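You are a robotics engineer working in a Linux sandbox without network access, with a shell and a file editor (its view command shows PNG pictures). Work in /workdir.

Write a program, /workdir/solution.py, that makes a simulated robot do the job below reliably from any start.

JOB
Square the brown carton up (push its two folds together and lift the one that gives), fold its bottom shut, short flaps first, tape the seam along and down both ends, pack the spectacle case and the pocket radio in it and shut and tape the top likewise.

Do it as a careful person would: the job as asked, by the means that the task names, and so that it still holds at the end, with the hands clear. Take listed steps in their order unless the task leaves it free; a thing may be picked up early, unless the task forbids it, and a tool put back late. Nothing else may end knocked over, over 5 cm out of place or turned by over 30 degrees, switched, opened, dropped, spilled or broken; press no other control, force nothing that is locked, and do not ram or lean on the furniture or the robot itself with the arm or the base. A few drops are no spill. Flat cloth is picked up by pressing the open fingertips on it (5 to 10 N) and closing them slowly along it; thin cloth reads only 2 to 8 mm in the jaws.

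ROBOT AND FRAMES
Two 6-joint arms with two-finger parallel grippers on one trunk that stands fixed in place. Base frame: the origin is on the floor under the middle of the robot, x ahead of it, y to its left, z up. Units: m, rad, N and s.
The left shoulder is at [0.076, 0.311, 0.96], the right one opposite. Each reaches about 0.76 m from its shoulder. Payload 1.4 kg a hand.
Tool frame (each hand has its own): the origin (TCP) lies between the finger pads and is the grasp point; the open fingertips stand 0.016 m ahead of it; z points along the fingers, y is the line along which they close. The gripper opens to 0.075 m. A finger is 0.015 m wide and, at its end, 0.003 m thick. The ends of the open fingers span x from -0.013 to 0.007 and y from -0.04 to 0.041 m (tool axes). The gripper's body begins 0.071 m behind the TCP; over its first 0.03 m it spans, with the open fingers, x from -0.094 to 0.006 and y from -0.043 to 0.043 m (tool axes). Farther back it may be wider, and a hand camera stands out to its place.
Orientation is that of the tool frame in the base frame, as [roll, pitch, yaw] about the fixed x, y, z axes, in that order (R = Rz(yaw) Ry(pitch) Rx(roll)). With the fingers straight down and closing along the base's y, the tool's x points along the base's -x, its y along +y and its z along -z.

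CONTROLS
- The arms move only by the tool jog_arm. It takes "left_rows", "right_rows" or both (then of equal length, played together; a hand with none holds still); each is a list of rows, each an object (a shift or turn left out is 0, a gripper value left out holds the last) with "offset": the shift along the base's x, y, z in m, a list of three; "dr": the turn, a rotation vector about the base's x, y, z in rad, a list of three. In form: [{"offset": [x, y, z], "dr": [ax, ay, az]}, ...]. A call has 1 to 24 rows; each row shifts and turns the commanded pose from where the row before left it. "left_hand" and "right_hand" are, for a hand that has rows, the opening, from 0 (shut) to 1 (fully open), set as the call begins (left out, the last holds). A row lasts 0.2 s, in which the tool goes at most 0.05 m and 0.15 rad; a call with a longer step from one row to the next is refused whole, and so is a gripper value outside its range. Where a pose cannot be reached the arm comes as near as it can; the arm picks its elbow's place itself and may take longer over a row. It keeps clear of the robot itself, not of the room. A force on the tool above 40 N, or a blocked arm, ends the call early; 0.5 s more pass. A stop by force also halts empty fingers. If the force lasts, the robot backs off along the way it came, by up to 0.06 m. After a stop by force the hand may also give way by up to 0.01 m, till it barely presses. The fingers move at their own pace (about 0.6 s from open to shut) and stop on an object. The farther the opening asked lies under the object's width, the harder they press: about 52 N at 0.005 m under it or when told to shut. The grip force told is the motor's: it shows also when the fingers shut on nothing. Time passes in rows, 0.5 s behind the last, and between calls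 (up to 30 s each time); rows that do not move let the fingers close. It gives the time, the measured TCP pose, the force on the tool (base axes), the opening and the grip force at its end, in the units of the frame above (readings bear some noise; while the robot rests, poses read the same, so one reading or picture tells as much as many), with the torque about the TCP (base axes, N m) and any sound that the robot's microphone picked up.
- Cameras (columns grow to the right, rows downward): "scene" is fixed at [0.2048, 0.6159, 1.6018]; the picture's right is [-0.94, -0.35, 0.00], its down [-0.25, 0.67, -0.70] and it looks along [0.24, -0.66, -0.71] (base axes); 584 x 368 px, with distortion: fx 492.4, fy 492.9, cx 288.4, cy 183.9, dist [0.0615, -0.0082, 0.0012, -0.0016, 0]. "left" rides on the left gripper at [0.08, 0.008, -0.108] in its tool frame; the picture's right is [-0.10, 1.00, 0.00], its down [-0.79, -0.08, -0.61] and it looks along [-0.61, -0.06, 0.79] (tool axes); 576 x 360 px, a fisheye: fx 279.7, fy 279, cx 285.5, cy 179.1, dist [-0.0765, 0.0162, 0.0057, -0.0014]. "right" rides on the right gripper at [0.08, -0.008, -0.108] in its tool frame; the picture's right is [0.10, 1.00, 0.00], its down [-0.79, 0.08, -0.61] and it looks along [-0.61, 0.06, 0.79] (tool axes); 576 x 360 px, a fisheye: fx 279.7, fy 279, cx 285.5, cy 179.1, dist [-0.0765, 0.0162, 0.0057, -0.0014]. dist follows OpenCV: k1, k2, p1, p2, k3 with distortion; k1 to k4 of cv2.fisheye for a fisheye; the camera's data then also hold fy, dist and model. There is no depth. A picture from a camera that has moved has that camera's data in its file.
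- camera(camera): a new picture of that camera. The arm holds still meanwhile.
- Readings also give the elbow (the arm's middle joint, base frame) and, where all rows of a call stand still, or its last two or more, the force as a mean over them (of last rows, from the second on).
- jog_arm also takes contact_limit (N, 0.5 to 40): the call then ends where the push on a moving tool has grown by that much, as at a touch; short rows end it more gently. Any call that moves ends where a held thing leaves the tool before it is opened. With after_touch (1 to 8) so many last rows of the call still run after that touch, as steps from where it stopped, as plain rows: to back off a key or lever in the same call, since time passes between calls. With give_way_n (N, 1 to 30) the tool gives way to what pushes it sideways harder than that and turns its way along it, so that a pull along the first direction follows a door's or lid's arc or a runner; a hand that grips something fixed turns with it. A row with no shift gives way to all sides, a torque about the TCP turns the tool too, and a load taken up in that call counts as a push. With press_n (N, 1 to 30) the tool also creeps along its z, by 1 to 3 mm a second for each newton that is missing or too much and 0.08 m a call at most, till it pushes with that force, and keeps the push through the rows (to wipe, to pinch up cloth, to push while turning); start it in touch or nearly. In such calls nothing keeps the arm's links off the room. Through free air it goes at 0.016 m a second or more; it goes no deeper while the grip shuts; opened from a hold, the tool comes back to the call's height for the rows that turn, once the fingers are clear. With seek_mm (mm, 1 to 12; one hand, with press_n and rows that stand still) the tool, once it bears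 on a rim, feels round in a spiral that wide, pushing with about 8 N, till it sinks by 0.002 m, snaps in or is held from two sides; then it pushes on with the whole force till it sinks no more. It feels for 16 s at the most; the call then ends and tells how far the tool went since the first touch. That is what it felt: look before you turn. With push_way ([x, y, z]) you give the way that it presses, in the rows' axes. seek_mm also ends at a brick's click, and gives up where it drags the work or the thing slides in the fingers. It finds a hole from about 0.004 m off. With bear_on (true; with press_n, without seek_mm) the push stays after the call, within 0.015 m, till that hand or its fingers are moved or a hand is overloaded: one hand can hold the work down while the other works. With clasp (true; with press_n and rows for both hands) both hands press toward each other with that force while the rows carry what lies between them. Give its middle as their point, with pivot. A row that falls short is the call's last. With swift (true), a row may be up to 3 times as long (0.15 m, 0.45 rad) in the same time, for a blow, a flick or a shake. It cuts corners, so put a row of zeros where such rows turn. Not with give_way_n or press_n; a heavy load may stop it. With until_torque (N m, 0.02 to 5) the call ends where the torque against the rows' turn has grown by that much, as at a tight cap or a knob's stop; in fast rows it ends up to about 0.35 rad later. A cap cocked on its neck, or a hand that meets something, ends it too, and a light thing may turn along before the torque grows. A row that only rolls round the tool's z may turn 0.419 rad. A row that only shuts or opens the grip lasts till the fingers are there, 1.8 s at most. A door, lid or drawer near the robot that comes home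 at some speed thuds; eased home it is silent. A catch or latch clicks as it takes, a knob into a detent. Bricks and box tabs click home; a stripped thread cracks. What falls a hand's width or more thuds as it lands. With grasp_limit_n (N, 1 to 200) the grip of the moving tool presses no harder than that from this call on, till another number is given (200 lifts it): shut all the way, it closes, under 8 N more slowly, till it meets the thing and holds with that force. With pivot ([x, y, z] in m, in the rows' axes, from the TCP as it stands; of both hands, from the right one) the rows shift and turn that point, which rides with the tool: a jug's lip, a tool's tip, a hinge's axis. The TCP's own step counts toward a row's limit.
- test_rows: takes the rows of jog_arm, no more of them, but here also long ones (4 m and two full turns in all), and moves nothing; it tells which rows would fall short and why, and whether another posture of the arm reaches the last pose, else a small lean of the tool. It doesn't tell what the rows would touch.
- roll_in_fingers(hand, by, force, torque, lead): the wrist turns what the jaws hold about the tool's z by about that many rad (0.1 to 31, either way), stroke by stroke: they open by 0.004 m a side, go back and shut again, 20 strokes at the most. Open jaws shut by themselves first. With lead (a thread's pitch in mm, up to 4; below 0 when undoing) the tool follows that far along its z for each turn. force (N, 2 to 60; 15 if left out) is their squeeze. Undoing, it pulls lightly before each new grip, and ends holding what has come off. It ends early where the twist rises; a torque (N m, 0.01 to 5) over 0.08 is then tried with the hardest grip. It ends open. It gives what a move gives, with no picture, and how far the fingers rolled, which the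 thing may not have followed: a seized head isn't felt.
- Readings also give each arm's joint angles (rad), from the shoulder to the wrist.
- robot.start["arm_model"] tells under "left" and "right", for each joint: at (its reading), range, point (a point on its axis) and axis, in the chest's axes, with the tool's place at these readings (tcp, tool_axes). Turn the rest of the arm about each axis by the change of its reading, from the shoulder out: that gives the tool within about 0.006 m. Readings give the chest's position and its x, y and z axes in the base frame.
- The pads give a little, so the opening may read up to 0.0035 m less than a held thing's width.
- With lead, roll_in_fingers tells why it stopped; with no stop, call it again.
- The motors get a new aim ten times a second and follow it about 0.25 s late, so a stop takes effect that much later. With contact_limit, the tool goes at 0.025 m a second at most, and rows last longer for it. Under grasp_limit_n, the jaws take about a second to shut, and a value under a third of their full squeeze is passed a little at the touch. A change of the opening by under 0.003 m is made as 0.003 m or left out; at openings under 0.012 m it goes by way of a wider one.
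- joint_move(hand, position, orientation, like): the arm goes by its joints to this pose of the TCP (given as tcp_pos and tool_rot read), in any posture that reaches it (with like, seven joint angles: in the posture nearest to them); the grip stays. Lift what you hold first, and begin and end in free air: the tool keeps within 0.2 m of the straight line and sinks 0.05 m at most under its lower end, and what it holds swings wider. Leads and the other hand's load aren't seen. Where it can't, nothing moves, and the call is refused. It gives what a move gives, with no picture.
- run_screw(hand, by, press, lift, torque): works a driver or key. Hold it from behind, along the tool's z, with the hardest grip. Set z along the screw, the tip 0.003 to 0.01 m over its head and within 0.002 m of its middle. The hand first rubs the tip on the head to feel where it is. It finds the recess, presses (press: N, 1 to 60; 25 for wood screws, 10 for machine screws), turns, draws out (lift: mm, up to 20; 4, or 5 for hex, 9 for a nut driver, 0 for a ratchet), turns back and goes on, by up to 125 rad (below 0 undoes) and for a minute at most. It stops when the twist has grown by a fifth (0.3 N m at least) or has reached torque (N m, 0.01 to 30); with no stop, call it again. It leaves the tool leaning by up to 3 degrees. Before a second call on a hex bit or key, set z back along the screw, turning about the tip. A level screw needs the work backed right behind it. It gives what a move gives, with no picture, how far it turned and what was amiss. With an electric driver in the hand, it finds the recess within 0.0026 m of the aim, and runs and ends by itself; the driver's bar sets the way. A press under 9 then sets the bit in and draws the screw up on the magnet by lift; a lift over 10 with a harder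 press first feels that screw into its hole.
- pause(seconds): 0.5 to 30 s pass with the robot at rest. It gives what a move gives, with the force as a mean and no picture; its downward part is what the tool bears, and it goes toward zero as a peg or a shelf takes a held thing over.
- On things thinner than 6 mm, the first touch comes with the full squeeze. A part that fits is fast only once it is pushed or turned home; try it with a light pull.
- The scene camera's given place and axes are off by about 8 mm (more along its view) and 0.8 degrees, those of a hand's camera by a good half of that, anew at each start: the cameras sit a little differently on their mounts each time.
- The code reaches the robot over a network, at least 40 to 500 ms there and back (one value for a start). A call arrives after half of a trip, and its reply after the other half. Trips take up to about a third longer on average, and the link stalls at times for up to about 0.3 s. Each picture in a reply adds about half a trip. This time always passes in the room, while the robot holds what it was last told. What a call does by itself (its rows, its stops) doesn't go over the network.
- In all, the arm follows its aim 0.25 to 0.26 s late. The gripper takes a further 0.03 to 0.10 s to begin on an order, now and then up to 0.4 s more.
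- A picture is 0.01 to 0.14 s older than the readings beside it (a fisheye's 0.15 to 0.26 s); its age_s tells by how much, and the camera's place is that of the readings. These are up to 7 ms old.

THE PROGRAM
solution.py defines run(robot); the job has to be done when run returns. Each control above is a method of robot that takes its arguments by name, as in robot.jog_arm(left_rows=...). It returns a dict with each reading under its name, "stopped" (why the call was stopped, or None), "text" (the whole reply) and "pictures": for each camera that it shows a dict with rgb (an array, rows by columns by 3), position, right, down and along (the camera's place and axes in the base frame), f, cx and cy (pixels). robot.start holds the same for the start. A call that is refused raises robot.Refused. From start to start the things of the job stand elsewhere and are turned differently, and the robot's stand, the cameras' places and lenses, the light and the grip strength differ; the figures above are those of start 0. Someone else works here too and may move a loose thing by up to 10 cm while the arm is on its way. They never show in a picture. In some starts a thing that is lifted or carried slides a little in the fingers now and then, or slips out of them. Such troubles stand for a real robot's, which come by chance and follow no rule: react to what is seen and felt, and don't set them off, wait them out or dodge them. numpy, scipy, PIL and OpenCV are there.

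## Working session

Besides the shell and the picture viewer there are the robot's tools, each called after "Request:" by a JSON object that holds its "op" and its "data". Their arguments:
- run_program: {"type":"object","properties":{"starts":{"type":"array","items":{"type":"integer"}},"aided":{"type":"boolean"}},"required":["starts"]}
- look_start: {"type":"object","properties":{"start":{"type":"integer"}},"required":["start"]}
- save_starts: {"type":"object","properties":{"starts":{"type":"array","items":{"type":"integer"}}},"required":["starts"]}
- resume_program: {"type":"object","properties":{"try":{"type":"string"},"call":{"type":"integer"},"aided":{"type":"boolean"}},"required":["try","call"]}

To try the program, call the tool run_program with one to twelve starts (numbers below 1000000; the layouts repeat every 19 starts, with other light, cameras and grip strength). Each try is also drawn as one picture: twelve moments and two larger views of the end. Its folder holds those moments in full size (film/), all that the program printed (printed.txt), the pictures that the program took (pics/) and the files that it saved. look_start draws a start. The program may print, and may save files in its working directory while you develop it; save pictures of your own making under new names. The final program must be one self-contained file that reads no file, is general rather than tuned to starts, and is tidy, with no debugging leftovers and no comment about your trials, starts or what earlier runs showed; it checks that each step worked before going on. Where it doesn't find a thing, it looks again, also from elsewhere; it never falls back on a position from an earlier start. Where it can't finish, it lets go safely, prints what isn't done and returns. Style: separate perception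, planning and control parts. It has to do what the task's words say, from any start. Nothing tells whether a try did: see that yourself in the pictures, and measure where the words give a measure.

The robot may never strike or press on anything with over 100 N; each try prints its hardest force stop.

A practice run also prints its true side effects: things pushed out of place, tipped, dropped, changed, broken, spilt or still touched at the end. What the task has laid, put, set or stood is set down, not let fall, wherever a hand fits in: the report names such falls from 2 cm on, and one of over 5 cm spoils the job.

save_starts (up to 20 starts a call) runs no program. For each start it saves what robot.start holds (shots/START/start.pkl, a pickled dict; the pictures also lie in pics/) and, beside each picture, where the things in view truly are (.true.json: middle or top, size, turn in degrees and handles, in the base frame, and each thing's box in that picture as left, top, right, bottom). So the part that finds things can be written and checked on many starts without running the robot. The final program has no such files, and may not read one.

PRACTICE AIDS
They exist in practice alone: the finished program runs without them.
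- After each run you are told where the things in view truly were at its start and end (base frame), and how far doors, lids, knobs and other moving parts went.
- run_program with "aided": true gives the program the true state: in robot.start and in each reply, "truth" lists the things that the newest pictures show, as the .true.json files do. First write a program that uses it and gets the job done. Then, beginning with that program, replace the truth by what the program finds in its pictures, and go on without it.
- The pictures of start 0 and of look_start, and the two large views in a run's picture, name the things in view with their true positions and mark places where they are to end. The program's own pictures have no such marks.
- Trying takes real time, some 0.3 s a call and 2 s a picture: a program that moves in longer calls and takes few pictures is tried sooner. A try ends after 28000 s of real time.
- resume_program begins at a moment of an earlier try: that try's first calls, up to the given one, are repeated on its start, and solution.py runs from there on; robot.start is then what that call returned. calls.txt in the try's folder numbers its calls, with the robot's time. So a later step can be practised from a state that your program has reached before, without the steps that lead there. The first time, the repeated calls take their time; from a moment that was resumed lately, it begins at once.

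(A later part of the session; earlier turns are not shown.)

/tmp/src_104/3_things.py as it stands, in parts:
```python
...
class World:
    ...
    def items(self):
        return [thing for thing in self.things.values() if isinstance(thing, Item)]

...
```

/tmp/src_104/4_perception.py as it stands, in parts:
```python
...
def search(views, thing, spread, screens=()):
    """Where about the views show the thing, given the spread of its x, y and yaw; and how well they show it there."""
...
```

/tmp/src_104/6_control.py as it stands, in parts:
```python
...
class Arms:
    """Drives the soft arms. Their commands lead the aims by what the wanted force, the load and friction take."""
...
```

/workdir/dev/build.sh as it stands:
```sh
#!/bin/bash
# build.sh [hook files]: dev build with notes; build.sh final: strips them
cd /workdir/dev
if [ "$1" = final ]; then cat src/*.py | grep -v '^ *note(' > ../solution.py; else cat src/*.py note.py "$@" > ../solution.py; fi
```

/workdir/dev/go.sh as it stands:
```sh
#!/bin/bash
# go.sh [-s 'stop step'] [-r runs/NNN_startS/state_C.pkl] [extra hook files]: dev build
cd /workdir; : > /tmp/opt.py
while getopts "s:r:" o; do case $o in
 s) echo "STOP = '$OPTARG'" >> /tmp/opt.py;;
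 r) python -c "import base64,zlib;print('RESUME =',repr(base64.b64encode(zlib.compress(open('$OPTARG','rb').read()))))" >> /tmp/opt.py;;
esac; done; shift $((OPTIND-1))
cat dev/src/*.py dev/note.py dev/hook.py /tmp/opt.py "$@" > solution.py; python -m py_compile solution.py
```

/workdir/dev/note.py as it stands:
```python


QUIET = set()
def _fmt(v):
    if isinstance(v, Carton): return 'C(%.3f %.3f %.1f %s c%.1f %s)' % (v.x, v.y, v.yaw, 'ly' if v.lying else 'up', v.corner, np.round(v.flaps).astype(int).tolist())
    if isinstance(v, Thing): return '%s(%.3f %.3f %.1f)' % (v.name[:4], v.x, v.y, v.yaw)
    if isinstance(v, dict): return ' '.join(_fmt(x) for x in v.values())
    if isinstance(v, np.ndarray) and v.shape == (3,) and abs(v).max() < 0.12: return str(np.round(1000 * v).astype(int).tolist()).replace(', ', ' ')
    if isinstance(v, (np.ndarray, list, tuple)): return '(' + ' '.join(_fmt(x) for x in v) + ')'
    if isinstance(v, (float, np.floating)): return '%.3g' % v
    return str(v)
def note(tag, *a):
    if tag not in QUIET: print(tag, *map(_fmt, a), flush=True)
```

Request:
{"op": "resume_program", "data": {"try": "104_start65", "call": 324, "aided": true}}

```text
start 65: the program ran to its end; ended at 712 s after 68 calls; force stops 0; side effects: none; picture: runs/107_start65/film.png
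truly, at the start (base frame, m): brown carton middle [0.479, 0.015, 0.737], turned -93.0 degrees; spectacle case middle [0.58, 0.296, 0.757], turned -105.0 degrees; brown carton inside top [0.44, 0.017, 0.813], turned -93.0 degrees; pocket radio middle [0.556, 0.218, 0.77], turned -19.0 degrees; red tape gun middle [0.519, -0.489, 0.764], turned -15.0 degrees; brown carton right bottom flap middle [0.391, -0.166, 0.739], turned to -0.0 degrees (shut 90.0, open 0.0); brown carton back bottom flap middle [0.389, -0.131, 0.746], turned to 0.0 degrees (shut 90.0, open 0.0); brown carton right wall middle [0.471, -0.17, 0.739], turned to 2.0 degrees (shut 90.0, open 0.0); brown carton back wall middle [0.473, -0.135, 0.746], turned to 178.0 degrees (shut 90.0, open 0.0); brown carton back top flap middle [0.556, -0.138, 0.746], turned to 0.0 degrees (shut 90.0, open 0.0)
truly, at the end (base frame, m): brown carton middle [0.471, -0.114, 0.89], turned -78.0 degrees; spectacle case middle [0.58, 0.296, 0.757], turned -105.0 degrees; pocket radio middle [0.556, 0.218, 0.77], turned -19.0 degrees; brown carton right wall middle [0.496, -0.226, 0.813], turned to 87.4 degrees (shut 90.0, open 0.0); brown carton left wall middle [0.448, -0.008, 0.813], turned to 87.4 degrees (shut 90.0, open 0.0); brown carton right top flap middle [0.418, -0.243, 0.814], turned to -0.1 degrees (shut 90.0, open 0.0); brown carton left bottom flap middle [0.493, -0.037, 0.815], turned to 96.4 degrees (shut 90.0, open 0.0); brown carton left top flap middle [0.37, -0.025, 0.813], turned to -0.0 degrees (shut 90.0, open 0.0); brown carton front bottom flap middle [0.515, -0.104, 0.852], turned to 90.3 degrees (shut 90.0, open 0.0); red tape gun middle [0.476, -0.431, 0.764], turned 50.0 degrees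; brown carton back bottom flap middle [0.517, -0.11, 0.775], turned to 90.3 degrees (shut 90.0, open 0.0); brown carton back wall middle [0.472, -0.12, 0.737], turned to 92.6 degrees (shut 90.0, open 0.0); brown carton front top flap middle [0.389, -0.132, 0.89], turned to 0.1 degrees (shut 90.0, open 0.0); brown carton back top flap middle [0.391, -0.138, 0.737], turned to 0.5 degrees (shut 90.0, open 0.0); lost property tray middle [0.568, 0.258, 0.742], turned -107.0 degrees; carton leaflet middle [0.827, -0.14, 0.868], turned -90.0 degrees
truly, parts that move: brown carton right bottom flap turns from 90 (shut) to 0 (open) degrees: -0 at the start, -0 to 93.5 on the way, 92.2 at the end; brown carton back bottom flap turns from 90 (shut) to 0 (open) degrees: 0 at the start, 0 to 90.4 on the way, 90.3 at the end; brown carton right wall turns from 90 (shut) to 0 (open) degrees: 2 at the start, 2 to 87.5 on the way, 87.4 at the end; brown carton back wall turns from 90 (shut) to 0 (open) degrees: 178 at the start, 92.5 to 178 on the way, 92.6 at the end; brown carton back top flap turns from 90 (shut) to 0 (open) degrees: 0 at the start, 0 to 0.5 on the way, 0.5 at the end; brown carton front bottom flap turns from 90 (shut) to 0 (open) degrees: 90.4 at the start, 90.3 to 90.4 on the way, 90.3 at the end; brown carton left bottom flap turns from 90 (shut) to 0 (open) degrees: 97.7 at the start, 96.4 to 97.7 on the way, 96.4 at the end; brown carton left wall turns from 90 (shut) to 0 (open) degrees: 87.5 at the start, 87.4 to 87.5 on the way, 87.4 at the end
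#324 turning the  #392 standing it  end #392 t=710 cpu=11
```

```bash
cd /workdir; sed -n '/#370 look/,$p' runs/107_start65/detail.txt | sed "s/\['persist.*'\]//" | cut -c1-120 | head -60
```

```text
(no output)
```

```bash
cd /workdir; tail -42 runs/107_start65/detail.txt | sed "s/\['persist.*'\]//" | cut -c1-120
```

```text
attitude right 2.32 (0 0 -19.6) 1.34
  #331 look ok 0.86/4.1 C(0.472 -0.114 -25.7 up c88.2 [90, 89, 84, 86]) ERR -1 3 z0.856 y0.0 t90 c=88 b:98/94/90/90 t:-0
clasp 0 0.0766 [-3 -1 0] [2 0 2]
clasp 0 0.0765 [1 1 0] [1 1 2]
clasp 0.333 0.0764 [4 2 1] [2 3 0]
clasp 0.667 0.0761 [2 0 0] [1 1 0]
clasp 1 0.0759 [0 0 0] [2 -2 -1]
clasp 1 0.0759 [0 0 0] [0 -1 -1]
  #345 look ok 0.90/3.9,0.90/3.9 C(0.430 -0.121 -45.7 up c87.7 [90, 89, 83, 90]) ERR -1 3 z0.856 y0.2 t90 c=87 b:98/94/9
attitude left 2.32 (0 0 -32.3) 1.1
attitude right 2.08 (-1.06 1.83 -27.6) 1.65
  #352 look ok 0.86/3.9 C(0.429 -0.122 -45.9 up c87.2 [90, 89, 86, 89]) ERR -2 2 z0.856 y-0.0 t90 c=87 b:98/94/90/90 t:-
clasp 0 0.113 [2 -2 4] [3 0 2]
clasp 0 0.113 [1 -2 4] [3 0 2]
clasp 0.333 0.113 [-6 -3 -2] [3 2 1]
clasp 0.667 0.114 [-3 0 -3] [1 0 1]
clasp 1 0.114 [2 3 -3] [-1 2 0]
clasp 1 0.114 [2 2 -2] [-2 1 0]
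  #365 look ok 0.94/3.9,0.87/4.0 C(0.428 -0.119 -78.5 up c87.4 [90, 87, 90, 88]) ERR -2 3 z0.856 y-0.4 t90 c=87 b:98/94/
attitude left 2.3 (-19.1 87.5 1.22) 1.14
attitude right 2.02 (-7.38 69.3 -7.52) 1.78
  #371 look ok 0.91/3.9 C(0.427 -0.120 -77.9 up c87.5 [90, 87, 86, 80]) ERR -3 1 z0.856 y0.2 t90 c=87 b:98/94/90/90 t:-0
clasp 0 0.111 [3 -3 8] [-2 1 1]
clasp 0 0.11 [6 -3 8] [3 -3 -1]
clasp 0.02 0.11 [5 1 -1] [0 0 -2]
  #377 lead left 0.070  [-0.01  0.01  0.    0.03 -0.01 -0.01]
clasp 0.04 0.111 [-4 3 -10] [-2 3 0]
  #378 lead left 0.080  [-0.    0.    0.01  0.01 -0.02 -0.01]
clasp 0.06 0.11 [-14 2 -17] [-2 4 4]
  #379 lead left 0.075  [ 0.   -0.01 -0.   -0.01 -0.   -0.  ]
clasp 0.125 0.111 [5 2 2] [-4 0 -3]
clasp 0.25 0.111 [2 0 7] [-1 -2 -1]
clasp 0.375 0.111 [1 1 -1] [-2 0 4]
clasp 0.5 0.112 [1 0 2] [-1 -1 1]
clasp 0.625 0.111 [0 0 0] [0 0 1]
clasp 0.75 0.111 [0 0 0] [0 0 0]
clasp 0.875 0.112 [1 -1 2] [1 -1 0]
clasp 1 0.111 [1 -1 2] [3 0 10]
clasp 1 0.111 [1 0 2] [3 0 10]
  #392 look ok 0.90/4.0,0.79/3.9 C(0.468 -0.114 -77.4 ly c90.0 [0, 0, 0, 0]) ERR -4 3 z0.813 y0.2 t180 c=87 b:96/92/90/9
STEP standing it on its bottom
#392 t=710 standing it on its bottom
```

```bash
cd /workdir; cat > /tmp/h_wait.py <<'E'
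_wait = Arms.wait
def wait_(self, s): _wait(self, 25 if s == 4 else s)
Arms.wait = wait_
E
dev/go.sh -s 'folding the bottom' /tmp/h_wait.py
```

```text
(no output)
```

Request:
{"op": "run_program", "data": {"starts": [65], "aided": true}}

```text
start 65: the program ran to its end; ended at 193 s after 91 calls; force stops 0; side effects: none; picture: runs/108_start65/film.png
truly, at the start (base frame, m): brown carton middle [0.479, 0.015, 0.737], turned -93.0 degrees; spectacle case middle [0.58, 0.296, 0.757], turned -105.0 degrees; brown carton inside top [0.44, 0.017, 0.813], turned -93.0 degrees; pocket radio middle [0.556, 0.218, 0.77], turned -19.0 degrees; red tape gun middle [0.519, -0.489, 0.764], turned -15.0 degrees; brown carton right bottom flap middle [0.391, -0.166, 0.739], turned to -0.0 degrees (shut 90.0, open 0.0); brown carton back bottom flap middle [0.389, -0.131, 0.746], turned to 0.0 degrees (shut 90.0, open 0.0); brown carton right wall middle [0.471, -0.17, 0.739], turned to 2.0 degrees (shut 90.0, open 0.0); brown carton back wall middle [0.473, -0.135, 0.746], turned to 178.0 degrees (shut 90.0, open 0.0); brown carton back top flap middle [0.556, -0.138, 0.746], turned to 0.0 degrees (shut 90.0, open 0.0)
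truly, at the end (base frame, m): brown carton middle [0.341, -0.152, 0.856], turned -79.0 degrees; spectacle case middle [0.58, 0.296, 0.757], turned -105.0 degrees; brown carton inside top [0.417, -0.138, 0.896], turned -79.0 degrees; pocket radio middle [0.556, 0.218, 0.77], turned -19.0 degrees; brown carton back bottom flap middle [0.493, -0.128, 0.94], turned to 0.4 degrees (shut 90.0, open 0.0); brown carton left bottom flap middle [0.397, -0.03, 0.936], turned to 0.0 degrees (shut 90.0, open 0.0); brown carton back wall middle [0.493, -0.128, 0.856], turned to 91.7 degrees (shut 90.0, open 0.0); brown carton front bottom flap middle [0.342, -0.152, 0.94], turned to 0.1 degrees (shut 90.0, open 0.0); brown carton right bottom flap middle [0.438, -0.25, 0.936], turned to -0.1 degrees (shut 90.0, open 0.0); brown carton left wall middle [0.397, -0.03, 0.856], turned to 88.3 degrees (shut 90.0, open 0.0); brown carton right wall middle [0.438, -0.25, 0.856], turned to 88.3 degrees (shut 90.0, open 0.0); brown carton back top flap middle [0.493, -0.128, 0.773], turned to 0.9 degrees (shut 90.0, open 0.0); brown carton left top flap middle [0.397, -0.03, 0.777], turned to -0.0 degrees (shut 90.0, open 0.0); brown carton front top flap middle [0.342, -0.152, 0.773], turned to 1.4 degrees (shut 90.0, open 0.0); brown carton right top flap middle [0.438, -0.25, 0.777], turned to -0.0 degrees (shut 90.0, open 0.0); carton leaflet middle [0.827, -0.14, 0.868], turned -90.0 degrees
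truly, parts that move: brown carton right bottom flap turns from 90 (shut) to 0 (open) degrees: -0 at the start, -0.1 to -0 on the way, -0.1 at the end; brown carton back bottom flap turns from 90 (shut) to 0 (open) degrees: 0 at the start, -8.8 to 0.6 on the way, 0.4 at the end; brown carton right wall turns from 90 (shut) to 0 (open) degrees: 2 at the start, 2 to 135 on the way, 88.3 at the end; brown carton back wall turns from 90 (shut) to 0 (open) degrees: 178 at the start, 45 to 178 on the way, 91.7 at the end; brown carton back top flap turns from 90 (shut) to 0 (open) degrees: 0 at the start, 0 to 0.9 on the way, 0.9 at the end; brown carton left bottom flap turns from 90 (shut) to 0 (open) degrees: 0 at the start, 0 to 0 on the way, 0 at the end; brown carton front bottom flap turns from 90 (shut) to 0 (open) degrees: 0 at the start, 0 to 0.1 on the way, 0.1 at the end; brown carton left wall turns from 90 (shut) to 0 (open) degrees: 2 at the start, 2 to 135 on the way, 88.3 at the end
#0 finding the    #6 survey True cart ERR -2 6 z0.741 y0.6 c=2 tape ERR 3 3 z0.764 y0.9 t0  pock ERR -2 10 z0.770 y0.7 t0  spec ERR -3 11 z0.757 y0.3 t0  tray ERR -3 9 z0.742 y2.3 t0 
#6 making room #6 squaring the #68 standing it  #91 folding the  end #91 t=192 cpu=21
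```

```bash
cd /workdir; dev/go.sh
```

```text
(no output)
```

Request:
{"op": "run_program", "data": {"starts": [66,68,69,70,71,72,73,74], "aided": true}}

```text
start 66: the program ran to its end; ended at 1360 s after 717 calls; force stops 0; side effects: none; picture: runs/109_start66/film.png
truly, at the start (base frame, m): brown carton middle [0.42, -0.101, 0.737], turned -86.0 degrees; spectacle case middle [0.501, 0.217, 0.757], turned 129.0 degrees; brown carton inside top [0.381, -0.104, 0.813], turned -86.0 degrees; pocket radio middle [0.452, 0.283, 0.77], turned -145.0 degrees; red tape gun middle [0.463, -0.519, 0.764], turned -11.0 degrees; brown carton back bottom flap middle [0.347, -0.257, 0.746], turned to 0.0 degrees (shut 90.0, open 0.0); brown carton back wall middle [0.43, -0.251, 0.746], turned to 178.0 degrees (shut 90.0, open 0.0); brown carton back top flap middle [0.514, -0.245, 0.746], turned to 0.0 degrees (shut 90.0, open 0.0); brown carton front bottom flap middle [0.336, -0.107, 0.737], turned to 0.0 degrees (shut 90.0, open 0.0); lost property tray middle [0.477, 0.249, 0.742], turned 127.0 degrees; brown carton left bottom flap middle [0.338, -0.072, 0.743], turned to 0.0 degrees (shut 90.0, open 0.0)
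truly, at the end (base frame, m): brown carton middle [0.525, -0.049, 0.782], turned -43.0 degrees; red tape gun middle [0.467, -0.522, 0.764], turned -11.0 degrees; brown carton back wall middle [0.42, -0.161, 0.782], turned to 89.5 degrees (shut 90.0, open 0.0); brown carton back top flap middle [0.446, -0.133, 0.828], turned to 90.3 degrees (shut 90.0, open 0.0); brown carton right top flap middle [0.527, -0.155, 0.824], turned to 90.0 degrees (shut 90.0, open 0.0); lost property tray middle [0.477, 0.249, 0.742], turned 127.0 degrees; brown carton left top flap middle [0.418, -0.055, 0.821], turned to 95.0 degrees (shut 90.0, open 0.0)
truly, parts that move: brown carton back bottom flap turns from 90 (shut) to 0 (open) degrees: 0 at the start, -8.5 to 90.1 on the way, 90 at the end; brown carton back wall turns from 90 (shut) to 0 (open) degrees: 178 at the start, 45 to 178 on the way, 89.5 at the end; brown carton back top flap turns from 90 (shut) to 0 (open) degrees: 0 at the start, -1 to 90.3 on the way, 90.3 at the end; brown carton front bottom flap turns from 90 (shut) to 0 (open) degrees: 0 at the start, -0.9 to 90.5 on the way, 90 at the end; brown carton left bottom flap turns from 90 (shut) to 0 (open) degrees: 0 at the start, 0 to 161.7 on the way, 89.7 at the end; brown carton left wall turns from 90 (shut) to 0 (open) degrees: 2 at the start, 2 to 135 on the way, 90.5 at the end; brown carton left top flap turns from 90 (shut) to 0 (open) degrees: 0 at the start, 0 to 157 on the way, 95 at the end; brown carton front top flap turns from 90 (shut) to 0 (open) degrees: 0 at the start, -8 to 90.3 on the way, 90.3 at the end
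#0 finding the    #6 survey True cart ERR 10 -6 z0.742 y-0.8 t0 c=2 tape ERR 7 -6 z0.764 y-0.3 t0  pock ERR 17 -1 z0.770 y-1.0 t0  spec ERR 15 -3 z0.757 y-1.8 t0  tray ERR 16 -1 z0.742 y0.2 t0 
#6 making room #6 squaring the #64 standing it  #88 folding the  #203 laying the t #227 taping the b   #239 STOP stopped in row 4 (right hand): the held thing left the tool; the commanded pose is now the measured one []
#239 TROUBLE ['seal', 'take', 'follow_']
Trouble: stopped in row 4 (right hand): the held thing left the tool; the commanded pose is now the measured one.
load 0.746 [-6 0 0] (0.232 -1.32 -0.162)
taped TTTTTTTTTTT
#332 turning the  #398 standing it  #423 packing the  #455 packing the  #485 folding the  #613 taping the t load 0.823 [-5 0 -2] (0.251 2.43 -2.27)
taped TTTTTTTTTTT
#689 putting the  #715 putting the  #715 taking the h The carton is packed and taped.
end #717 t=1360 cpu=90

start 68: the program ran to its end; ended at 1112 s after 696 calls; force stops 0; side effects: none; picture: runs/109_start68/film.png
truly, at the start (base frame, m): brown carton middle [0.494, -0.051, 0.737], turned -87.0 degrees; spectacle case middle [0.577, 0.24, 0.757], turned 114.0 degrees; brown carton inside top [0.455, -0.053, 0.813], turned -87.0 degrees; pocket radio middle [0.546, 0.316, 0.77], turned -160.0 degrees; brown carton back bottom flap middle [0.418, -0.205, 0.746], turned to 0.0 degrees (shut 90.0, open 0.0); red tape gun middle [0.56, -0.484, 0.764], turned 4.0 degrees; brown carton back wall middle [0.502, -0.201, 0.746], turned to 178.0 degrees (shut 90.0, open 0.0); lost property tray middle [0.562, 0.277, 0.742], turned 112.0 degrees; brown carton back top flap middle [0.586, -0.197, 0.746], turned to 0.0 degrees (shut 90.0, open 0.0)
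truly, at the end (base frame, m): brown carton middle [0.542, -0.022, 0.782], turned -37.0 degrees; red tape gun middle [0.563, -0.486, 0.764], turned 4.0 degrees; brown carton back wall middle [0.448, -0.144, 0.782], turned to 89.1 degrees (shut 90.0, open 0.0); brown carton back top flap middle [0.471, -0.113, 0.828], turned to 90.2 degrees (shut 90.0, open 0.0); lost property tray middle [0.563, 0.277, 0.742], turned 112.0 degrees; brown carton right top flap middle [0.554, -0.126, 0.824], turned to 89.9 degrees (shut 90.0, open 0.0); brown carton left top flap middle [0.435, -0.04, 0.821], turned to 94.3 degrees (shut 90.0, open 0.0)
truly, parts that move: brown carton back bottom flap turns from 90 (shut) to 0 (open) degrees: 0 at the start, -8.7 to 90.4 on the way, 90 at the end; brown carton back wall turns from 90 (shut) to 0 (open) degrees: 178 at the start, 45 to 178 on the way, 89.1 at the end; brown carton back top flap turns from 90 (shut) to 0 (open) degrees: 0 at the start, -1.6 to 90.3 on the way, 90.2 at the end; brown carton left bottom flap turns from 90 (shut) to 0 (open) degrees: 0 at the start, 0 to 159.3 on the way, 89.7 at the end; brown carton front bottom flap turns from 90 (shut) to 0 (open) degrees: 0 at the start, -2.1 to 90.5 on the way, 90 at the end; brown carton left wall turns from 90 (shut) to 0 (open) degrees: 2 at the start, 2 to 135 on the way, 90.9 at the end; brown carton left top flap turns from 90 (shut) to 0 (open) degrees: 0 at the start, 0 to 157.1 on the way, 94.3 at the end; brown carton front top flap turns from 90 (shut) to 0 (open) degrees: 0 at the start, -7.4 to 90.1 on the way, 90.1 at the end
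#0 finding the    #6 survey True cart ERR c=2 tape ERR 5 -1 z0.764 y0.0 t0  pock ERR 7 5 z0.770 y-0.8 t0  spec ERR 6 3 z0.757 y-0.1 t0  tray ERR 6 5 z0.742 y1.9 t0 
#6 making room #6 squaring the #64 standing it  #88 folding the  #201 laying the t #227 taping the b load 0.486 [-7 9 4] (0.62 -2.14 -0.252)
load 0.613 [-6 10 0] (-1.23 -0.117 -0.726)
taped TTTTTTTTTTT
#310 turning the  #375 standing it  #400 packing the  #431 packing the  #461 folding the  #590 taping the t load 0.731 [-10 -5 -1] (0.844 -1.55 0.496)
taped TTTTTTTTTTT
#668 putting the  #694 putting the  #694 taking the h The carton is packed and taped.
end #696 t=1112 cpu=85

start 69: the program ran to its end; ended at 1192 s after 773 calls; force stops 0; side effects: none; picture: runs/109_start69/film.png
truly, at the start (base frame, m): brown carton middle [0.532, -0.202, 0.737], turned -92.0 degrees; spectacle case middle [0.5, 0.057, 0.757], turned 117.0 degrees; brown carton inside top [0.492, -0.2, 0.813], turned -92.0 degrees; pocket radio middle [0.465, 0.131, 0.77], turned -157.0 degrees; brown carton back bottom flap middle [0.442, -0.348, 0.746], turned to 0.0 degrees (shut 90.0, open 0.0); brown carton front bottom flap middle [0.448, -0.198, 0.737], turned to 0.0 degrees (shut 90.0, open 0.0); brown carton left bottom flap middle [0.454, -0.163, 0.743], turned to 0.0 degrees (shut 90.0, open 0.0); brown carton back wall middle [0.526, -0.351, 0.746], turned to 178.0 degrees (shut 90.0, open 0.0); brown carton left wall middle [0.533, -0.167, 0.743], turned to 2.0 degrees (shut 90.0, open 0.0); brown carton back top flap middle [0.61, -0.355, 0.746], turned to 0.0 degrees (shut 90.0, open 0.0); brown carton front top flap middle [0.616, -0.205, 0.737], turned to 0.0 degrees (shut 90.0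, open 0.0); brown carton left top flap middle [0.613, -0.17, 0.743], turned to 0.0 degrees (shut 90.0, open 0.0); red tape gun middle [0.529, -0.65, 0.764], turned -8.0 degrees
truly, at the end (base frame, m): brown carton middle [0.59, -0.094, 0.782], turned -65.0 degrees; brown carton back top flap middle [0.485, -0.142, 0.828], turned to 90.2 degrees (shut 90.0, open 0.0); brown carton back wall middle [0.451, -0.159, 0.782], turned to 89.7 degrees (shut 90.0, open 0.0); brown carton right top flap middle [0.552, -0.193, 0.824], turned to 90.0 degrees (shut 90.0, open 0.0); brown carton right wall middle [0.568, -0.227, 0.782], turned to 90.3 degrees (shut 90.0, open 0.0); brown carton front top flap middle [0.555, -0.11, 0.828], turned to 90.3 degrees (shut 90.0, open 0.0); brown carton left top flap middle [0.488, -0.059, 0.819], turned to 98.3 degrees (shut 90.0, open 0.0); brown carton left wall middle [0.472, -0.025, 0.782], turned to 90.3 degrees (shut 90.0, open 0.0)
truly, parts that move: brown carton back bottom flap turns from 90 (shut) to 0 (open) degrees: 0 at the start, -10.1 to 90.4 on the way, 90 at the end; brown carton front bottom flap turns from 90 (shut) to 0 (open) degrees: 0 at the start, -1.9 to 90.4 on the way, 90 at the end; brown carton left bottom flap turns from 90 (shut) to 0 (open) degrees: 0 at the start, 0 to 157.7 on the way, 89.7 at the end; brown carton back wall turns from 90 (shut) to 0 (open) degrees: 178 at the start, 45 to 178 on the way, 89.7 at the end; brown carton left wall turns from 90 (shut) to 0 (open) degrees: 2 at the start, 2 to 135 on the way, 90.3 at the end; brown carton back top flap turns from 90 (shut) to 0 (open) degrees: 0 at the start, -0.9 to 90.3 on the way, 90.2 at the end; brown carton front top flap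 turns from 90 (shut) to 0 (open) degrees: 0 at the start, -9.1 to 90.3 on the way, 90.3 at the end; brown carton left top flap turns from 90 (shut) to 0 (open) degrees: 0 at the start, 0 to 162.6 on the way, 98.3 at the end
#0 finding the    #6 survey True cart ERR 3 -4 z0.742 y-0.1 t0 c=2 tape ERR 6 -7 z0.764 y1.5 t0  pock ERR 3 -1 z0.770 y0.5 t0  spec ERR 2 -2 z0.757 y-0.2 t0  tray ERR 7 -1 z0.742 y0.3 t0 
#6 making room #34 squaring the #93 standing it  #117 folding the  #232 laying the t #257 taping the b load 0.316 [-33 -7 7] (0.815 6.93 1.86)
load 0.72 [-2 2 -3] (-0.787 0.549 -1.01)
taped TTTTTTTTTTT
#340 turning the  #405 standing it  #429 packing the  #464 packing the  #495 folding the  #626 taping the t load 0.642 [-15 -1 -4] (0.913 -0.709 0.0414)
taped TTTTTTTTTTT
#703 putting the  #729 putting the  #771 taking the h The carton is packed and taped.
end #773 t=1192 cpu=93

start 70: the program ran to its end; ended at 1598 s after 781 calls; force stops 0; side effects: none; picture: runs/109_start70/film.png
truly, at the start (base frame, m): brown carton middle [0.472, -0.227, 0.737], turned -106.0 degrees; spectacle case middle [0.483, 0.152, 0.757], turned -154.0 degrees; brown carton inside top [0.434, -0.216, 0.813], turned -106.0 degrees; pocket radio middle [0.408, 0.119, 0.77], turned -68.0 degrees; brown carton back bottom flap middle [0.35, -0.348, 0.746], turned to 0.0 degrees (shut 90.0, open 0.0); brown carton front bottom flap middle [0.391, -0.204, 0.737], turned to 0.0 degrees (shut 90.0, open 0.0); brown carton left bottom flap middle [0.405, -0.171, 0.743], turned to 0.0 degrees (shut 90.0, open 0.0); brown carton right bottom flap middle [0.344, -0.382, 0.739], turned to -0.0 degrees (shut 90.0, open 0.0); brown carton back wall middle [0.43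, -0.371, 0.746], turned to 178.0 degrees (shut 90.0, open 0.0); brown carton left wall middle [0.482, -0.193, 0.743], turned to 2.0 degrees (shut 90.0, open 0.0); brown carton right wall middle [0.421, -0.405, 0.739], turned to 2.0 degrees (shut 90.0, open 0.0); brown carton back top flap middle [0.511, -0.394, 0.746], turned to 0.0 degrees (shut 90.0, open 0.0); brown carton front top flap middle [0.552, -0.25, 0.737], turned to 0.0 degrees (shut 90.0, open 0.0); brown carton left top flap middle [0.558, -0.215, 0.743], turned to 0.0 degrees (shut 90.0, open 0.0); brown carton right top flap middle [0.497, -0.427, 0.739], turned to -0.0 degrees (shut 90.0, open 0.0); lost property tray middle [0.446, 0.136, 0.742], turned -156.0 degrees
truly, at the end (base frame, m): brown carton middle [0.587, -0.056, 0.782], turned -67.0 degrees; brown carton back top flap middle [0.48, -0.099, 0.828], turned to 90.2 degrees (shut 90.0, open 0.0); brown carton back wall middle [0.445, -0.114, 0.782], turned to 89.9 degrees (shut 90.0, open 0.0); brown carton right top flap middle [0.544, -0.153, 0.824], turned to 89.9 degrees (shut 90.0, open 0.0); brown carton right wall middle [0.559, -0.188, 0.782], turned to 90.1 degrees (shut 90.0, open 0.0); brown carton front top flap middle [0.552, -0.07, 0.828], turned to 90.3 degrees (shut 90.0, open 0.0); brown carton left top flap middle [0.487, -0.016, 0.819], turned to 98.0 degrees (shut 90.0, open 0.0); brown carton left wall middle [0.473, 0.019, 0.782], turned to 90.1 degrees (shut 90.0, open 0.0); lost property tray middle [0.458, 0.15, 0.742], turned -155.0 degrees; red tape gun middle [0.478, -0.615, 0.764], turned 10.0 degrees; carton leaflet middle [0.77, -0.27, 0.868], turned -90.0 degrees
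truly, parts that move: brown carton back bottom flap turns from 90 (shut) to 0 (open) degrees: 0 at the start, -8.9 to 90.5 on the way, 90 at the end; brown carton front bottom flap turns from 90 (shut) to 0 (open) degrees: 0 at the start, -1.5 to 90.5 on the way, 90 at the end; brown carton left bottom flap turns from 90 (shut) to 0 (open) degrees: 0 at the start, 0 to 161 on the way, 89.7 at the end; brown carton right bottom flap turns from 90 (shut) to 0 (open) degrees: -0 at the start, -0 to 160.7 on the way, 89.7 at the end; brown carton back wall turns from 90 (shut) to 0 (open) degrees: 178 at the start, 45.5 to 178 on the way, 89.9 at the end; brown carton left wall turns from 90 (shut) to 0 (open) degrees: 2 at the start, 2 to 134.5 on the way, 90.1 at the end; brown carton right wall turns from 90 (shut) to 0 (open) degrees: 2 at the start, 2 to 134.5 on the way, 90.1 at the end; brown carton back top flap turns from 90 (shut) to 0 (open) degrees: 0 at the start, -0.8 to 90.3 on the way, 90.2 at the end
#0 finding the    #6 survey True cart ERR 2 -4 z0.741 y-1.0 t0 c=2 tape ERR -3 -1 z0.764 y-1.3 t0  pock ERR 9 0 z0.770 y0.6 t0  spec ERR 10 -1 z0.757 y-1.3 t0  tray ERR 12 9 z0.742 y-0.5 t0 
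#6 making room #32 squaring the #91 standing it  #114 folding the  #229 laying the t #255 taping the b load 0.711 [-8 -2 0] (0.901 -0.57 -0.902)
taped TTTTTTTTTTT
#336 turning the  #401 standing it  #425 packing the  #459 packing the  #495 folding the  #627 taping the t load 0.807 [-4 -2 -1] (0.133 -0.509 -0.199)
taped TTTTTTTTTTT
taped TTTTTTTTTTT
#712 putting the  #738 putting the  #779 taking the h The carton is packed and taped.
end #781 t=1598 cpu=93

start 71: the program ran to its end; ended at 1213 s after 750 calls; force stops 0; side effects: none; picture: runs/109_start71/film.png
truly, at the start (base frame, m): brown carton middle [0.472, -0.085, 0.737], turned -77.0 degrees; spectacle case middle [0.486, 0.201, 0.757], turned -89.0 degrees; brown carton inside top [0.433, -0.094, 0.813], turned -77.0 degrees; pocket radio middle [0.484, 0.119, 0.77], turned -3.0 degrees; brown carton left bottom flap middle [0.386, -0.069, 0.743], turned to 0.0 degrees (shut 90.0, open 0.0); brown carton front bottom flap middle [0.39, -0.104, 0.737], turned to 0.0 degrees (shut 90.0, open 0.0); brown carton back bottom flap middle [0.423, -0.25, 0.746], turned to 0.0 degrees (shut 90.0, open 0.0); brown carton left wall middle [0.464, -0.051, 0.743], turned to 2.0 degrees (shut 90.0, open 0.0); brown carton back wall middle [0.505, -0.232, 0.746], turned to 178.0 degrees (shut 90.0, open 0.0); brown carton left top flap middle [0.542, -0.034, 0.743], turned to 0.0 degrees (shut 90.0, open 0.0); brown carton front top flap middle [0.554, -0.067, 0.737], turned to 0.0 degrees (shut 90.0, open 0.0); brown carton back top flap middle [0.587, -0.213, 0.746], turned to 0.0 degrees (shut 90.0, open 0.0); lost property tray middle [0.485, 0.161, 0.742], turned -91.0 degrees
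truly, at the end (base frame, m): brown carton middle [0.54, -0.023, 0.782], turned -38.0 degrees; brown carton back top flap middle [0.473, -0.118, 0.828], turned to 90.3 degrees (shut 90.0, open 0.0); brown carton left top flap middle [0.437, -0.038, 0.818], turned to 98.8 degrees (shut 90.0, open 0.0); brown carton back wall middle [0.449, -0.147, 0.782], turned to 92.5 degrees (shut 90.0, open 0.0); brown carton left wall middle [0.407, -0.016, 0.782], turned to 87.5 degrees (shut 90.0, open 0.0); brown carton front top flap middle [0.516, -0.053, 0.828], turned to 90.3 degrees (shut 90.0, open 0.0); brown carton right top flap middle [0.551, -0.132, 0.824], turned to 90.0 degrees (shut 90.0, open 0.0); brown carton right wall middle [0.582, -0.155, 0.782], turned to 87.5 degrees (shut 90.0, open 0.0); lost property tray middle [0.488, 0.16, 0.742], turned -90.0 degrees
truly, parts that move: brown carton left bottom flap turns from 90 (shut) to 0 (open) degrees: 0 at the start, 0 to 157.2 on the way, 89.7 at the end; brown carton front bottom flap turns from 90 (shut) to 0 (open) degrees: 0 at the start, -1.8 to 90.4 on the way, 90 at the end; brown carton back bottom flap turns from 90 (shut) to 0 (open) degrees: 0 at the start, -9.9 to 90 on the way, 90 at the end; brown carton left wall turns from 90 (shut) to 0 (open) degrees: 2 at the start, 2 to 135 on the way, 87.5 at the end; brown carton back wall turns from 90 (shut) to 0 (open) degrees: 178 at the start, 45 to 178 on the way, 92.5 at the end; brown carton left top flap turns from 90 (shut) to 0 (open) degrees: 0 at the start, 0 to 163.4 on the way, 98.8 at the end; brown carton front top flap turns from 90 (shut) to 0 (open) degrees: 0 at the start, -8.7 to 90.3 on the way, 90.3 at the end; brown carton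 back top flap turns from 90 (shut) to 0 (open) degrees: 0 at the start, -0.8 to 90.3 on the way, 90.3 at the end
#0 finding the    #6 survey True cart ERR 4 -2 z0.742 y-0.5 t0 c=2 tape ERR 2 -4 z0.764 y1.6 t0  pock ERR 6 0 z0.770 y-1.1 t0  spec ERR 5 2 z0.757 y-0.8 t0  tray ERR 6 0 z0.742 y1.2 t0 
#6 making room #33 squaring the #74 standing it  #98 folding the  #215 laying the t #242 taping the b load 0.767 [-7 -2 -2] (1.58 -1.22 1.11)
taped TTTTTTTTTTT
#322 turning the  #388 standing it  #413 packing the  #447 packing the  #482 folding the  #609 taping the t   #620 STOP stopped in row 4 (right hand): the held thing left the tool; the commanded pose is now the measured one []
#620 TROUBLE ['seal', 'take', 'follow_']
Trouble: stopped in row 4 (right hand): the held thing left the tool; the commanded pose is now the measured one.
load 0.706 [-11 -2 -4] (0.711 1.17 1.33)
taped TTTTTTTTTTT
#703 putting the  #728 putting the  #748 taking the h The carton is packed and taped.
end #750 t=1213 cpu=86

start 72: the program ran to its end; ended at 1330 s after 802 calls; force stops 0; side effects: none; picture: runs/109_start72/film.png
truly, at the start (base frame, m): brown carton middle [0.526, -0.253, 0.737], turned -84.0 degrees; spectacle case middle [0.528, 0.08, 0.757], turned -45.0 degrees; brown carton inside top [0.487, -0.257, 0.813], turned -84.0 degrees; pocket radio middle [0.584, 0.021, 0.77], turned 41.0 degrees; brown carton front bottom flap middle [0.443, -0.261, 0.737], turned to 0.0 degrees (shut 90.0, open 0.0); brown carton left bottom flap middle [0.443, -0.226, 0.743], turned to 0.0 degrees (shut 90.0, open 0.0); brown carton back bottom flap middle [0.458, -0.41, 0.746], turned to 0.0 degrees (shut 90.0, open 0.0); brown carton left wall middle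 [0.522, -0.218, 0.743], turned to 2.0 degrees (shut 90.0, open 0.0); brown carton back wall middle [0.541, -0.402, 0.746], turned to 178.0 degrees (shut 90.0, open 0.0); brown carton left top flap middle [0.602, -0.21, 0.743], turned to 0.0 degrees (shut 90.0, open 0.0); brown carton front top flap middle [0.609, -0.244, 0.737], turned to 0.0 degrees (shut 90.0, open 0.0); brown carton back top flap middle [0.624, -0.394, 0.746], turned to 0.0 degrees (shut 90.0, open 0.0)
truly, at the end (base frame, m): brown carton middle [0.509, -0.081, 0.782], turned -51.0 degrees; brown carton back top flap middle [0.419, -0.154, 0.828], turned to 90.2 degrees (shut 90.0, open 0.0); brown carton back wall middle [0.39, -0.178, 0.782], turned to 89.8 degrees (shut 90.0, open 0.0); brown carton right top flap middle [0.496, -0.186, 0.824], turned to 89.9 degrees (shut 90.0, open 0.0); brown carton right wall middle [0.52, -0.216, 0.782], turned to 90.2 degrees (shut 90.0, open 0.0); brown carton front top flap middle [0.48, -0.105, 0.828], turned to 90.2 degrees (shut 90.0, open 0.0); brown carton left top flap middle [0.402, -0.072, 0.818], turned to 99.6 degrees (shut 90.0, open 0.0); brown carton left wall middle [0.378, -0.043, 0.782], turned to 90.2 degrees (shut 90.0, open 0.0); brown carton left bottom flap middle [0.403, -0.073, 0.74], turned to 89.7 degrees (shut 90.0, open 0.0)
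truly, parts that move: brown carton front bottom flap turns from 90 (shut) to 0 (open) degrees: 0 at the start, -1.8 to 90.5 on the way, 90 at the end; brown carton left bottom flap turns from 90 (shut) to 0 (open) degrees: 0 at the start, 0 to 160.4 on the way, 89.7 at the end; brown carton back bottom flap turns from 90 (shut) to 0 (open) degrees: 0 at the start, -9.4 to 90.2 on the way, 90 at the end; brown carton left wall turns from 90 (shut) to 0 (open) degrees: 2 at the start, 2 to 135 on the way, 90.2 at the end; brown carton back wall turns from 90 (shut) to 0 (open) degrees: 178 at the start, 45 to 178 on the way, 89.8 at the end; brown carton left top flap turns from 90 (shut) to 0 (open) degrees: 0 at the start, 0 to 164.3 on the way, 99.6 at the end; brown carton front top flap turns from 90 (shut) to 0 (open) degrees: 0 at the start, -6.1 to 90.3 on the way, 90.2 at the end; brown carton back top flap turns from 90 (shut) to 0 (open) degrees: 0 at the start, -2.1 to 90.3 on the way, 90.2 at the end
#0 finding the    #6 survey True cart ERR 2 -7 z0.742 y-0.6 t0 c=2 tape ERR -1 -8 z0.764 y0.9 t0  pock ERR 10 -4 z0.770 y-3.2 t0  spec ERR 8 -2 z0.757 y-0.0 t0  tray ERR 5 4 z0.742 y0.1 t0 
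#6 making room   #11 look NO 0.53/6.0 0.54/6.0 tray(0.561 0.055 43.1) ERR 5 4 z0.742 y0.1 t0 
#46 squaring the #106 standing it  #129 folding the  #242 laying the t   #246 look NO 0.55/11.2 0.39/23.0 tape(0.466 -0.699 9.9) 
#273 taping the b   #285 STOP stopped in row 4 (right hand): the held thing left the tool; the commanded pose is now the measured one []
#285 TROUBLE ['seal', 'take', 'follow_']
Trouble: stopped in row 4 (right hand): the held thing left the tool; the commanded pose is now the measured one.
load 0.78 [-4 -3 -5] (5.71 -2.81 -1.82)
taped TTTTTTTTTTT
#376 turning the  #423 standing it  #447 packing the  #480 packing the  #511 folding the  #639 taping the t   #645 look NO 0.68/5.0 0.70/5.0 tape(0.399 -0.613 19.0) ERR -8 5 z0.764 y-4.0 t0 
load 0.733 [-5 -2 0] (4.52 -2.51 -1.3)
taped TTTTTTTTTTT
#730 putting the  #755 putting the  #800 taking the h The carton is packed and taped.
end #802 t=1330 cpu=91

start 73: the program ran to its end; ended at 1204 s after 756 calls; force stops 0; side effects: none; picture: runs/109_start73/film.png
truly, at the start (base frame, m): brown carton middle [0.479, -0.096, 0.737], turned -99.0 degrees; spectacle case middle [0.522, 0.183, 0.757], turned 2.0 degrees; brown carton inside top [0.44, -0.09, 0.813], turned -99.0 degrees; pocket radio middle [0.604, 0.184, 0.77], turned 88.0 degrees; brown carton right bottom flap middle [0.372, -0.267, 0.739], turned to -0.0 degrees (shut 90.0, open 0.0); red tape gun middle [0.503, -0.55, 0.764], turned 22.0 degrees; brown carton back bottom flap middle [0.374, -0.232, 0.746], turned to 0.0 degrees (shut 90.0, open 0.0); brown carton right wall middle [0.451, -0.279, 0.739], turned to 2.0 degrees (shut 90.0, open 0.0); brown carton back wall middle [0.457, -0.244, 0.746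], turned to 178.0 degrees (shut 90.0, open 0.0); brown carton right top flap middle [0.53, -0.291, 0.739], turned to -0.0 degrees (shut 90.0, open 0.0); brown carton back top flap middle [0.54, -0.257, 0.746], turned to 0.0 degrees (shut 90.0, open 0.0)
truly, at the end (base frame, m): brown carton middle [0.539, -0.028, 0.782], turned -38.0 degrees; red tape gun middle [0.506, -0.551, 0.764], turned 23.0 degrees; brown carton back wall middle [0.442, -0.148, 0.782], turned to 88.5 degrees (shut 90.0, open 0.0); brown carton back top flap middle [0.465, -0.117, 0.828], turned to 90.3 degrees (shut 90.0, open 0.0)
truly, parts that move: brown carton right bottom flap turns from 90 (shut) to 0 (open) degrees: -0 at the start, -0.1 to 157.5 on the way, 89.7 at the end; brown carton back bottom flap turns from 90 (shut) to 0 (open) degrees: 0 at the start, -9.3 to 90.3 on the way, 90 at the end; brown carton right wall turns from 90 (shut) to 0 (open) degrees: 2 at the start, 2 to 135 on the way, 91.5 at the end; brown carton back wall turns from 90 (shut) to 0 (open) degrees: 178 at the start, 45 to 178 on the way, 88.5 at the end; brown carton right top flap turns from 90 (shut) to 0 (open) degrees: -0 at the start, -0.1 to 107.3 on the way, 89.9 at the end; brown carton back top flap turns from 90 (shut) to 0 (open) degrees: 0 at the start, -1.4 to 90.3 on the way, 90.3 at the end; brown carton left bottom flap turns from 90 (shut) to 0 (open) degrees: 0 at the start, 0 to 158.7 on the way, 89.7 at the end; brown carton front bottom flap turns from 90 (shut) to 0 (open) degrees: 0 at the start, -1.8 to 90.5 on the way, 90 at the end
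#0 finding the    #6 survey True cart ERR 16 -1 z0.741 y0.3 c=2 tape ERR 17 -5 z0.764 y1.0 t0  pock ERR 19 4 z0.770 y0.1 t0  spec ERR 16 5 z0.757 y0.6 t0  tray ERR 18 4 z0.742 y2.6 t0 
#6 making room #33 squaring the #91 standing it  #115 folding the  #230 laying the t #255 taping the b load 0.776 [-2 -1 2] (0.392 -1.53 -0.533)
taped TTTTTTTTTTT
#336 turning the  #403 standing it  #428 packing the  #460 packing the  #491 folding the  #620 taping the t load 0.811 [-3 -2 0] (0.0931 -1.31 -0.781)
taped TTTTTTTTTTT
taped TTTTTTTTTTT
#706 putting the  #734 putting the  #754 taking the h The carton is packed and taped.
end #756 t=1204 cpu=87

start 74: the program ran to its end; ended at 1191 s after 794 calls; force stops 0; side effects: none; picture: runs/109_start74/film.png
truly, at the start (base frame, m): brown carton middle [0.473, -0.094, 0.737], turned -69.0 degrees; spectacle case middle [0.558, 0.113, 0.757], turned 104.0 degrees; brown carton inside top [0.436, -0.108, 0.813], turned -69.0 degrees; pocket radio middle [0.54, 0.193, 0.77], turned -169.0 degrees; red tape gun middle [0.511, -0.548, 0.764], turned 6.0 degrees; brown carton right bottom flap middle [0.465, -0.295, 0.739], turned to -0.0 degrees (shut 90.0, open 0.0); brown carton back bottom flap middle [0.449, -0.264, 0.746], turned to 0.0 degrees (shut 90.0, open 0.0); brown carton back wall middle [0.527, -0.234, 0.746], turned to 178.0 degrees (shut 90.0, open 0.0); brown carton front bottom flap middle [0.395, -0.124, 0.737], turned to 0.0 degrees (shut 90.0, open 0.0)
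truly, at the end (base frame, m): brown carton middle [0.554, -0.022, 0.782], turned -33.0 degrees; red tape gun middle [0.513, -0.549, 0.764], turned 6.0 degrees; brown carton back wall middle [0.469, -0.15, 0.782], turned to 89.7 degrees (shut 90.0, open 0.0); brown carton back top flap middle [0.49, -0.118, 0.828], turned to 90.3 degrees (shut 90.0, open 0.0)
truly, parts that move: brown carton right bottom flap turns from 90 (shut) to 0 (open) degrees: -0 at the start, -0.1 to 156.1 on the way, 89.7 at the end; brown carton back bottom flap turns from 90 (shut) to 0 (open) degrees: 0 at the start, -9.1 to 90.2 on the way, 90 at the end; brown carton back wall turns from 90 (shut) to 0 (open) degrees: 178 at the start, 45 to 178 on the way, 89.7 at the end; brown carton front bottom flap turns from 90 (shut) to 0 (open) degrees: 0 at the start, -2 to 90.5 on the way, 90 at the end; brown carton left bottom flap turns from 90 (shut) to 0 (open) degrees: 0 at the start, 0 to 159.1 on the way, 89.7 at the end; brown carton left wall turns from 90 (shut) to 0 (open) degrees: 2 at the start, 2 to 135 on the way, 90.3 at the end; brown carton left top flap turns from 90 (shut) to 0 (open) degrees: 0 at the start, 0 to 162.6 on the way, 98.3 at the end; brown carton front top flap turns from 90 (shut) to 0 (open) degrees: 0 at the start, -8.7 to 90.3 on the way, 90.3 at the end
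#0 finding the    #6 survey True cart ERR 4 -2 z0.742 y-0.1 t0 c=2 tape ERR 3 -4 z0.764 y-0.1 t0  pock ERR 8 3 z0.770 y-0.7 t0  spec ERR 6 -0 z0.757 y-0.5 t0  tray ERR 6 1 z0.742 y-3.6 t0 
#6 making room #34 squaring the #128 standing it  #152 folding the  #267 laying the t #293 taping the b load 0.729 [-5 -2 0] (1.07 -1.53 0.974)
taped TTTTTTTTTTT
#374 turning the  #440 standing it  #465 packing the  #496 packing the  #532 folding the  #664 taping the t load 0.727 [-16 -2 -2] (0.785 -1.09 0.381)
taped TTTTTTTTTTT
taped TTTTTTTTTTT
#746 putting the  #772 putting the  #792 taking the h The carton is packed and taped.
end #794 t=1192 cpu=93
```

```bash
cd /workdir; cat runs/109*/detail.txt | grep ' lead ' | python -c "
import sys,re,collections
D=collections.defaultdict(list)
for l in sys.stdin:
    m=re.search(r'lead (\w+) ([\d.]+) \[(.*?)\]',l); n=[x.strip(\" '\") for x in m[3].split(',')]
    n=[x for x in n if x not in ('sweep','track','send','persist','<lambda>','roll','roll_each','<genexpr>','run','reach')]
    D[m[1]+' '+'/'.join(n[-2:])].append(float(m[2]))
for k,v in sorted(D.items(),key=lambda kv:-max(kv[1])): print(k,len(v),'max',max(v),'n>.09',sum(x>.09 for x in v),'n>.1',sum(x>.1 for x in v))
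"; grep -h -B1 ' lead right' runs/109*/detail.txt | grep -A1 '^roll' | grep -v '^--' | paste - - | awk '{print}' | sed "s/\['.*'\]//" | sort -t' ' -k1,1 | awk -F'lead right' '$2+0>0.086' | cut -c1-170 | head -12
```

```text
right open_up/prise 16 max 0.101 n>.09 12 n>.1 3
left turn_over/clasp 23 max 0.082 n>.09 0 n>.1 0
left open_up/prise 11 max 0.079 n>.09 0 n>.1 0
left tape/press_shut 10 max 0.076 n>.09 0 n>.1 0
left tape/run_tape 1 max 0.071 n>.09 0 n>.1 0
```

```bash
cd /workdir; dev/build.sh final; python -m py_compile solution.py && wc -l solution.py; cat dev/lint.py | head -30; python dev/lint.py; grep -n -i -E "note\(|debug|trial|truth|pickle|open\(|start [0-9]|layout|earlier|TODO|print\(" solution.py; awk 'length>120' solution.py | wc -l; python -m pyflakes solution.py 2>&1 | head; grep -n '#' solution.py | grep -v '# ===\|# ---' | head -20
```

```text
2829 solution.py
import ast,sys,glob,re
txt={f:open(f).read().split('\n') for f in sorted(glob.glob('/workdir/dev/src/*.py'))}
for f,L in txt.items():
    for i,l in enumerate(L):
        if len(l)>120 and not re.match(r' *note\(',l): print(f[17],i+1,len(l),l.strip())
src='\n'.join(l for L in txt.values() for l in L if not re.match(r' *note\(',l)); T=ast.parse(src)
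for fn in ast.walk(T):
    if isinstance(fn,ast.FunctionDef):
        st={n.id for n in ast.walk(fn) if isinstance(n,ast.Name) and isinstance(n.ctx,ast.Store)}|{a.arg for a in fn.args.args}
        ld={n.id for n in ast.walk(fn) if isinstance(n,ast.Name) and isinstance(n.ctx,ast.Load)}
        u=st-ld-{'_','self','cls'}
        if u: print('unused in',fn.name,u)
words=re.findall(r'\w+',src)
from collections import Counter
C=Counter(words)
defs={n.name for n in ast.walk(T) if isinstance(n,(ast.FunctionDef,ast.ClassDef))}|{n.id for n in ast.walk(T) if isinstance(n,ast.Name) and n.id.isupper()}|{n.attr for n in ast.walk(T) if isinstance(n,ast.Attribute) and isinstance(n.ctx,ast.Store)}
print('once:',[d for d in defs if C[d]<2])
once: []
138:        trials = mean + spread * rng.normal(size=(count, len(mean)))
139:        trials[0] = best[1]
140:        scores = score(trials)
142:        best = (scores[elite[0]], trials[elite[0]])
143:        mean, spread = trials[elite].mean(0), 0.7 * trials[elite].std(0) + 0.3 * spread
2812:                print(f'Trouble: {trouble}.')
2827:            print('Not done: ' + '; '.join(name for name, _ in steps[number:]) + '.')
2829:    print('The carton is packed and taped.')
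0
python3.13: No module named pyflakes
21:# Geometry
148:# The robot's model
253:# The things' models
602:# Perception
940:# Planning
1774:# Control
2034:# Skills
2600:# The job
```

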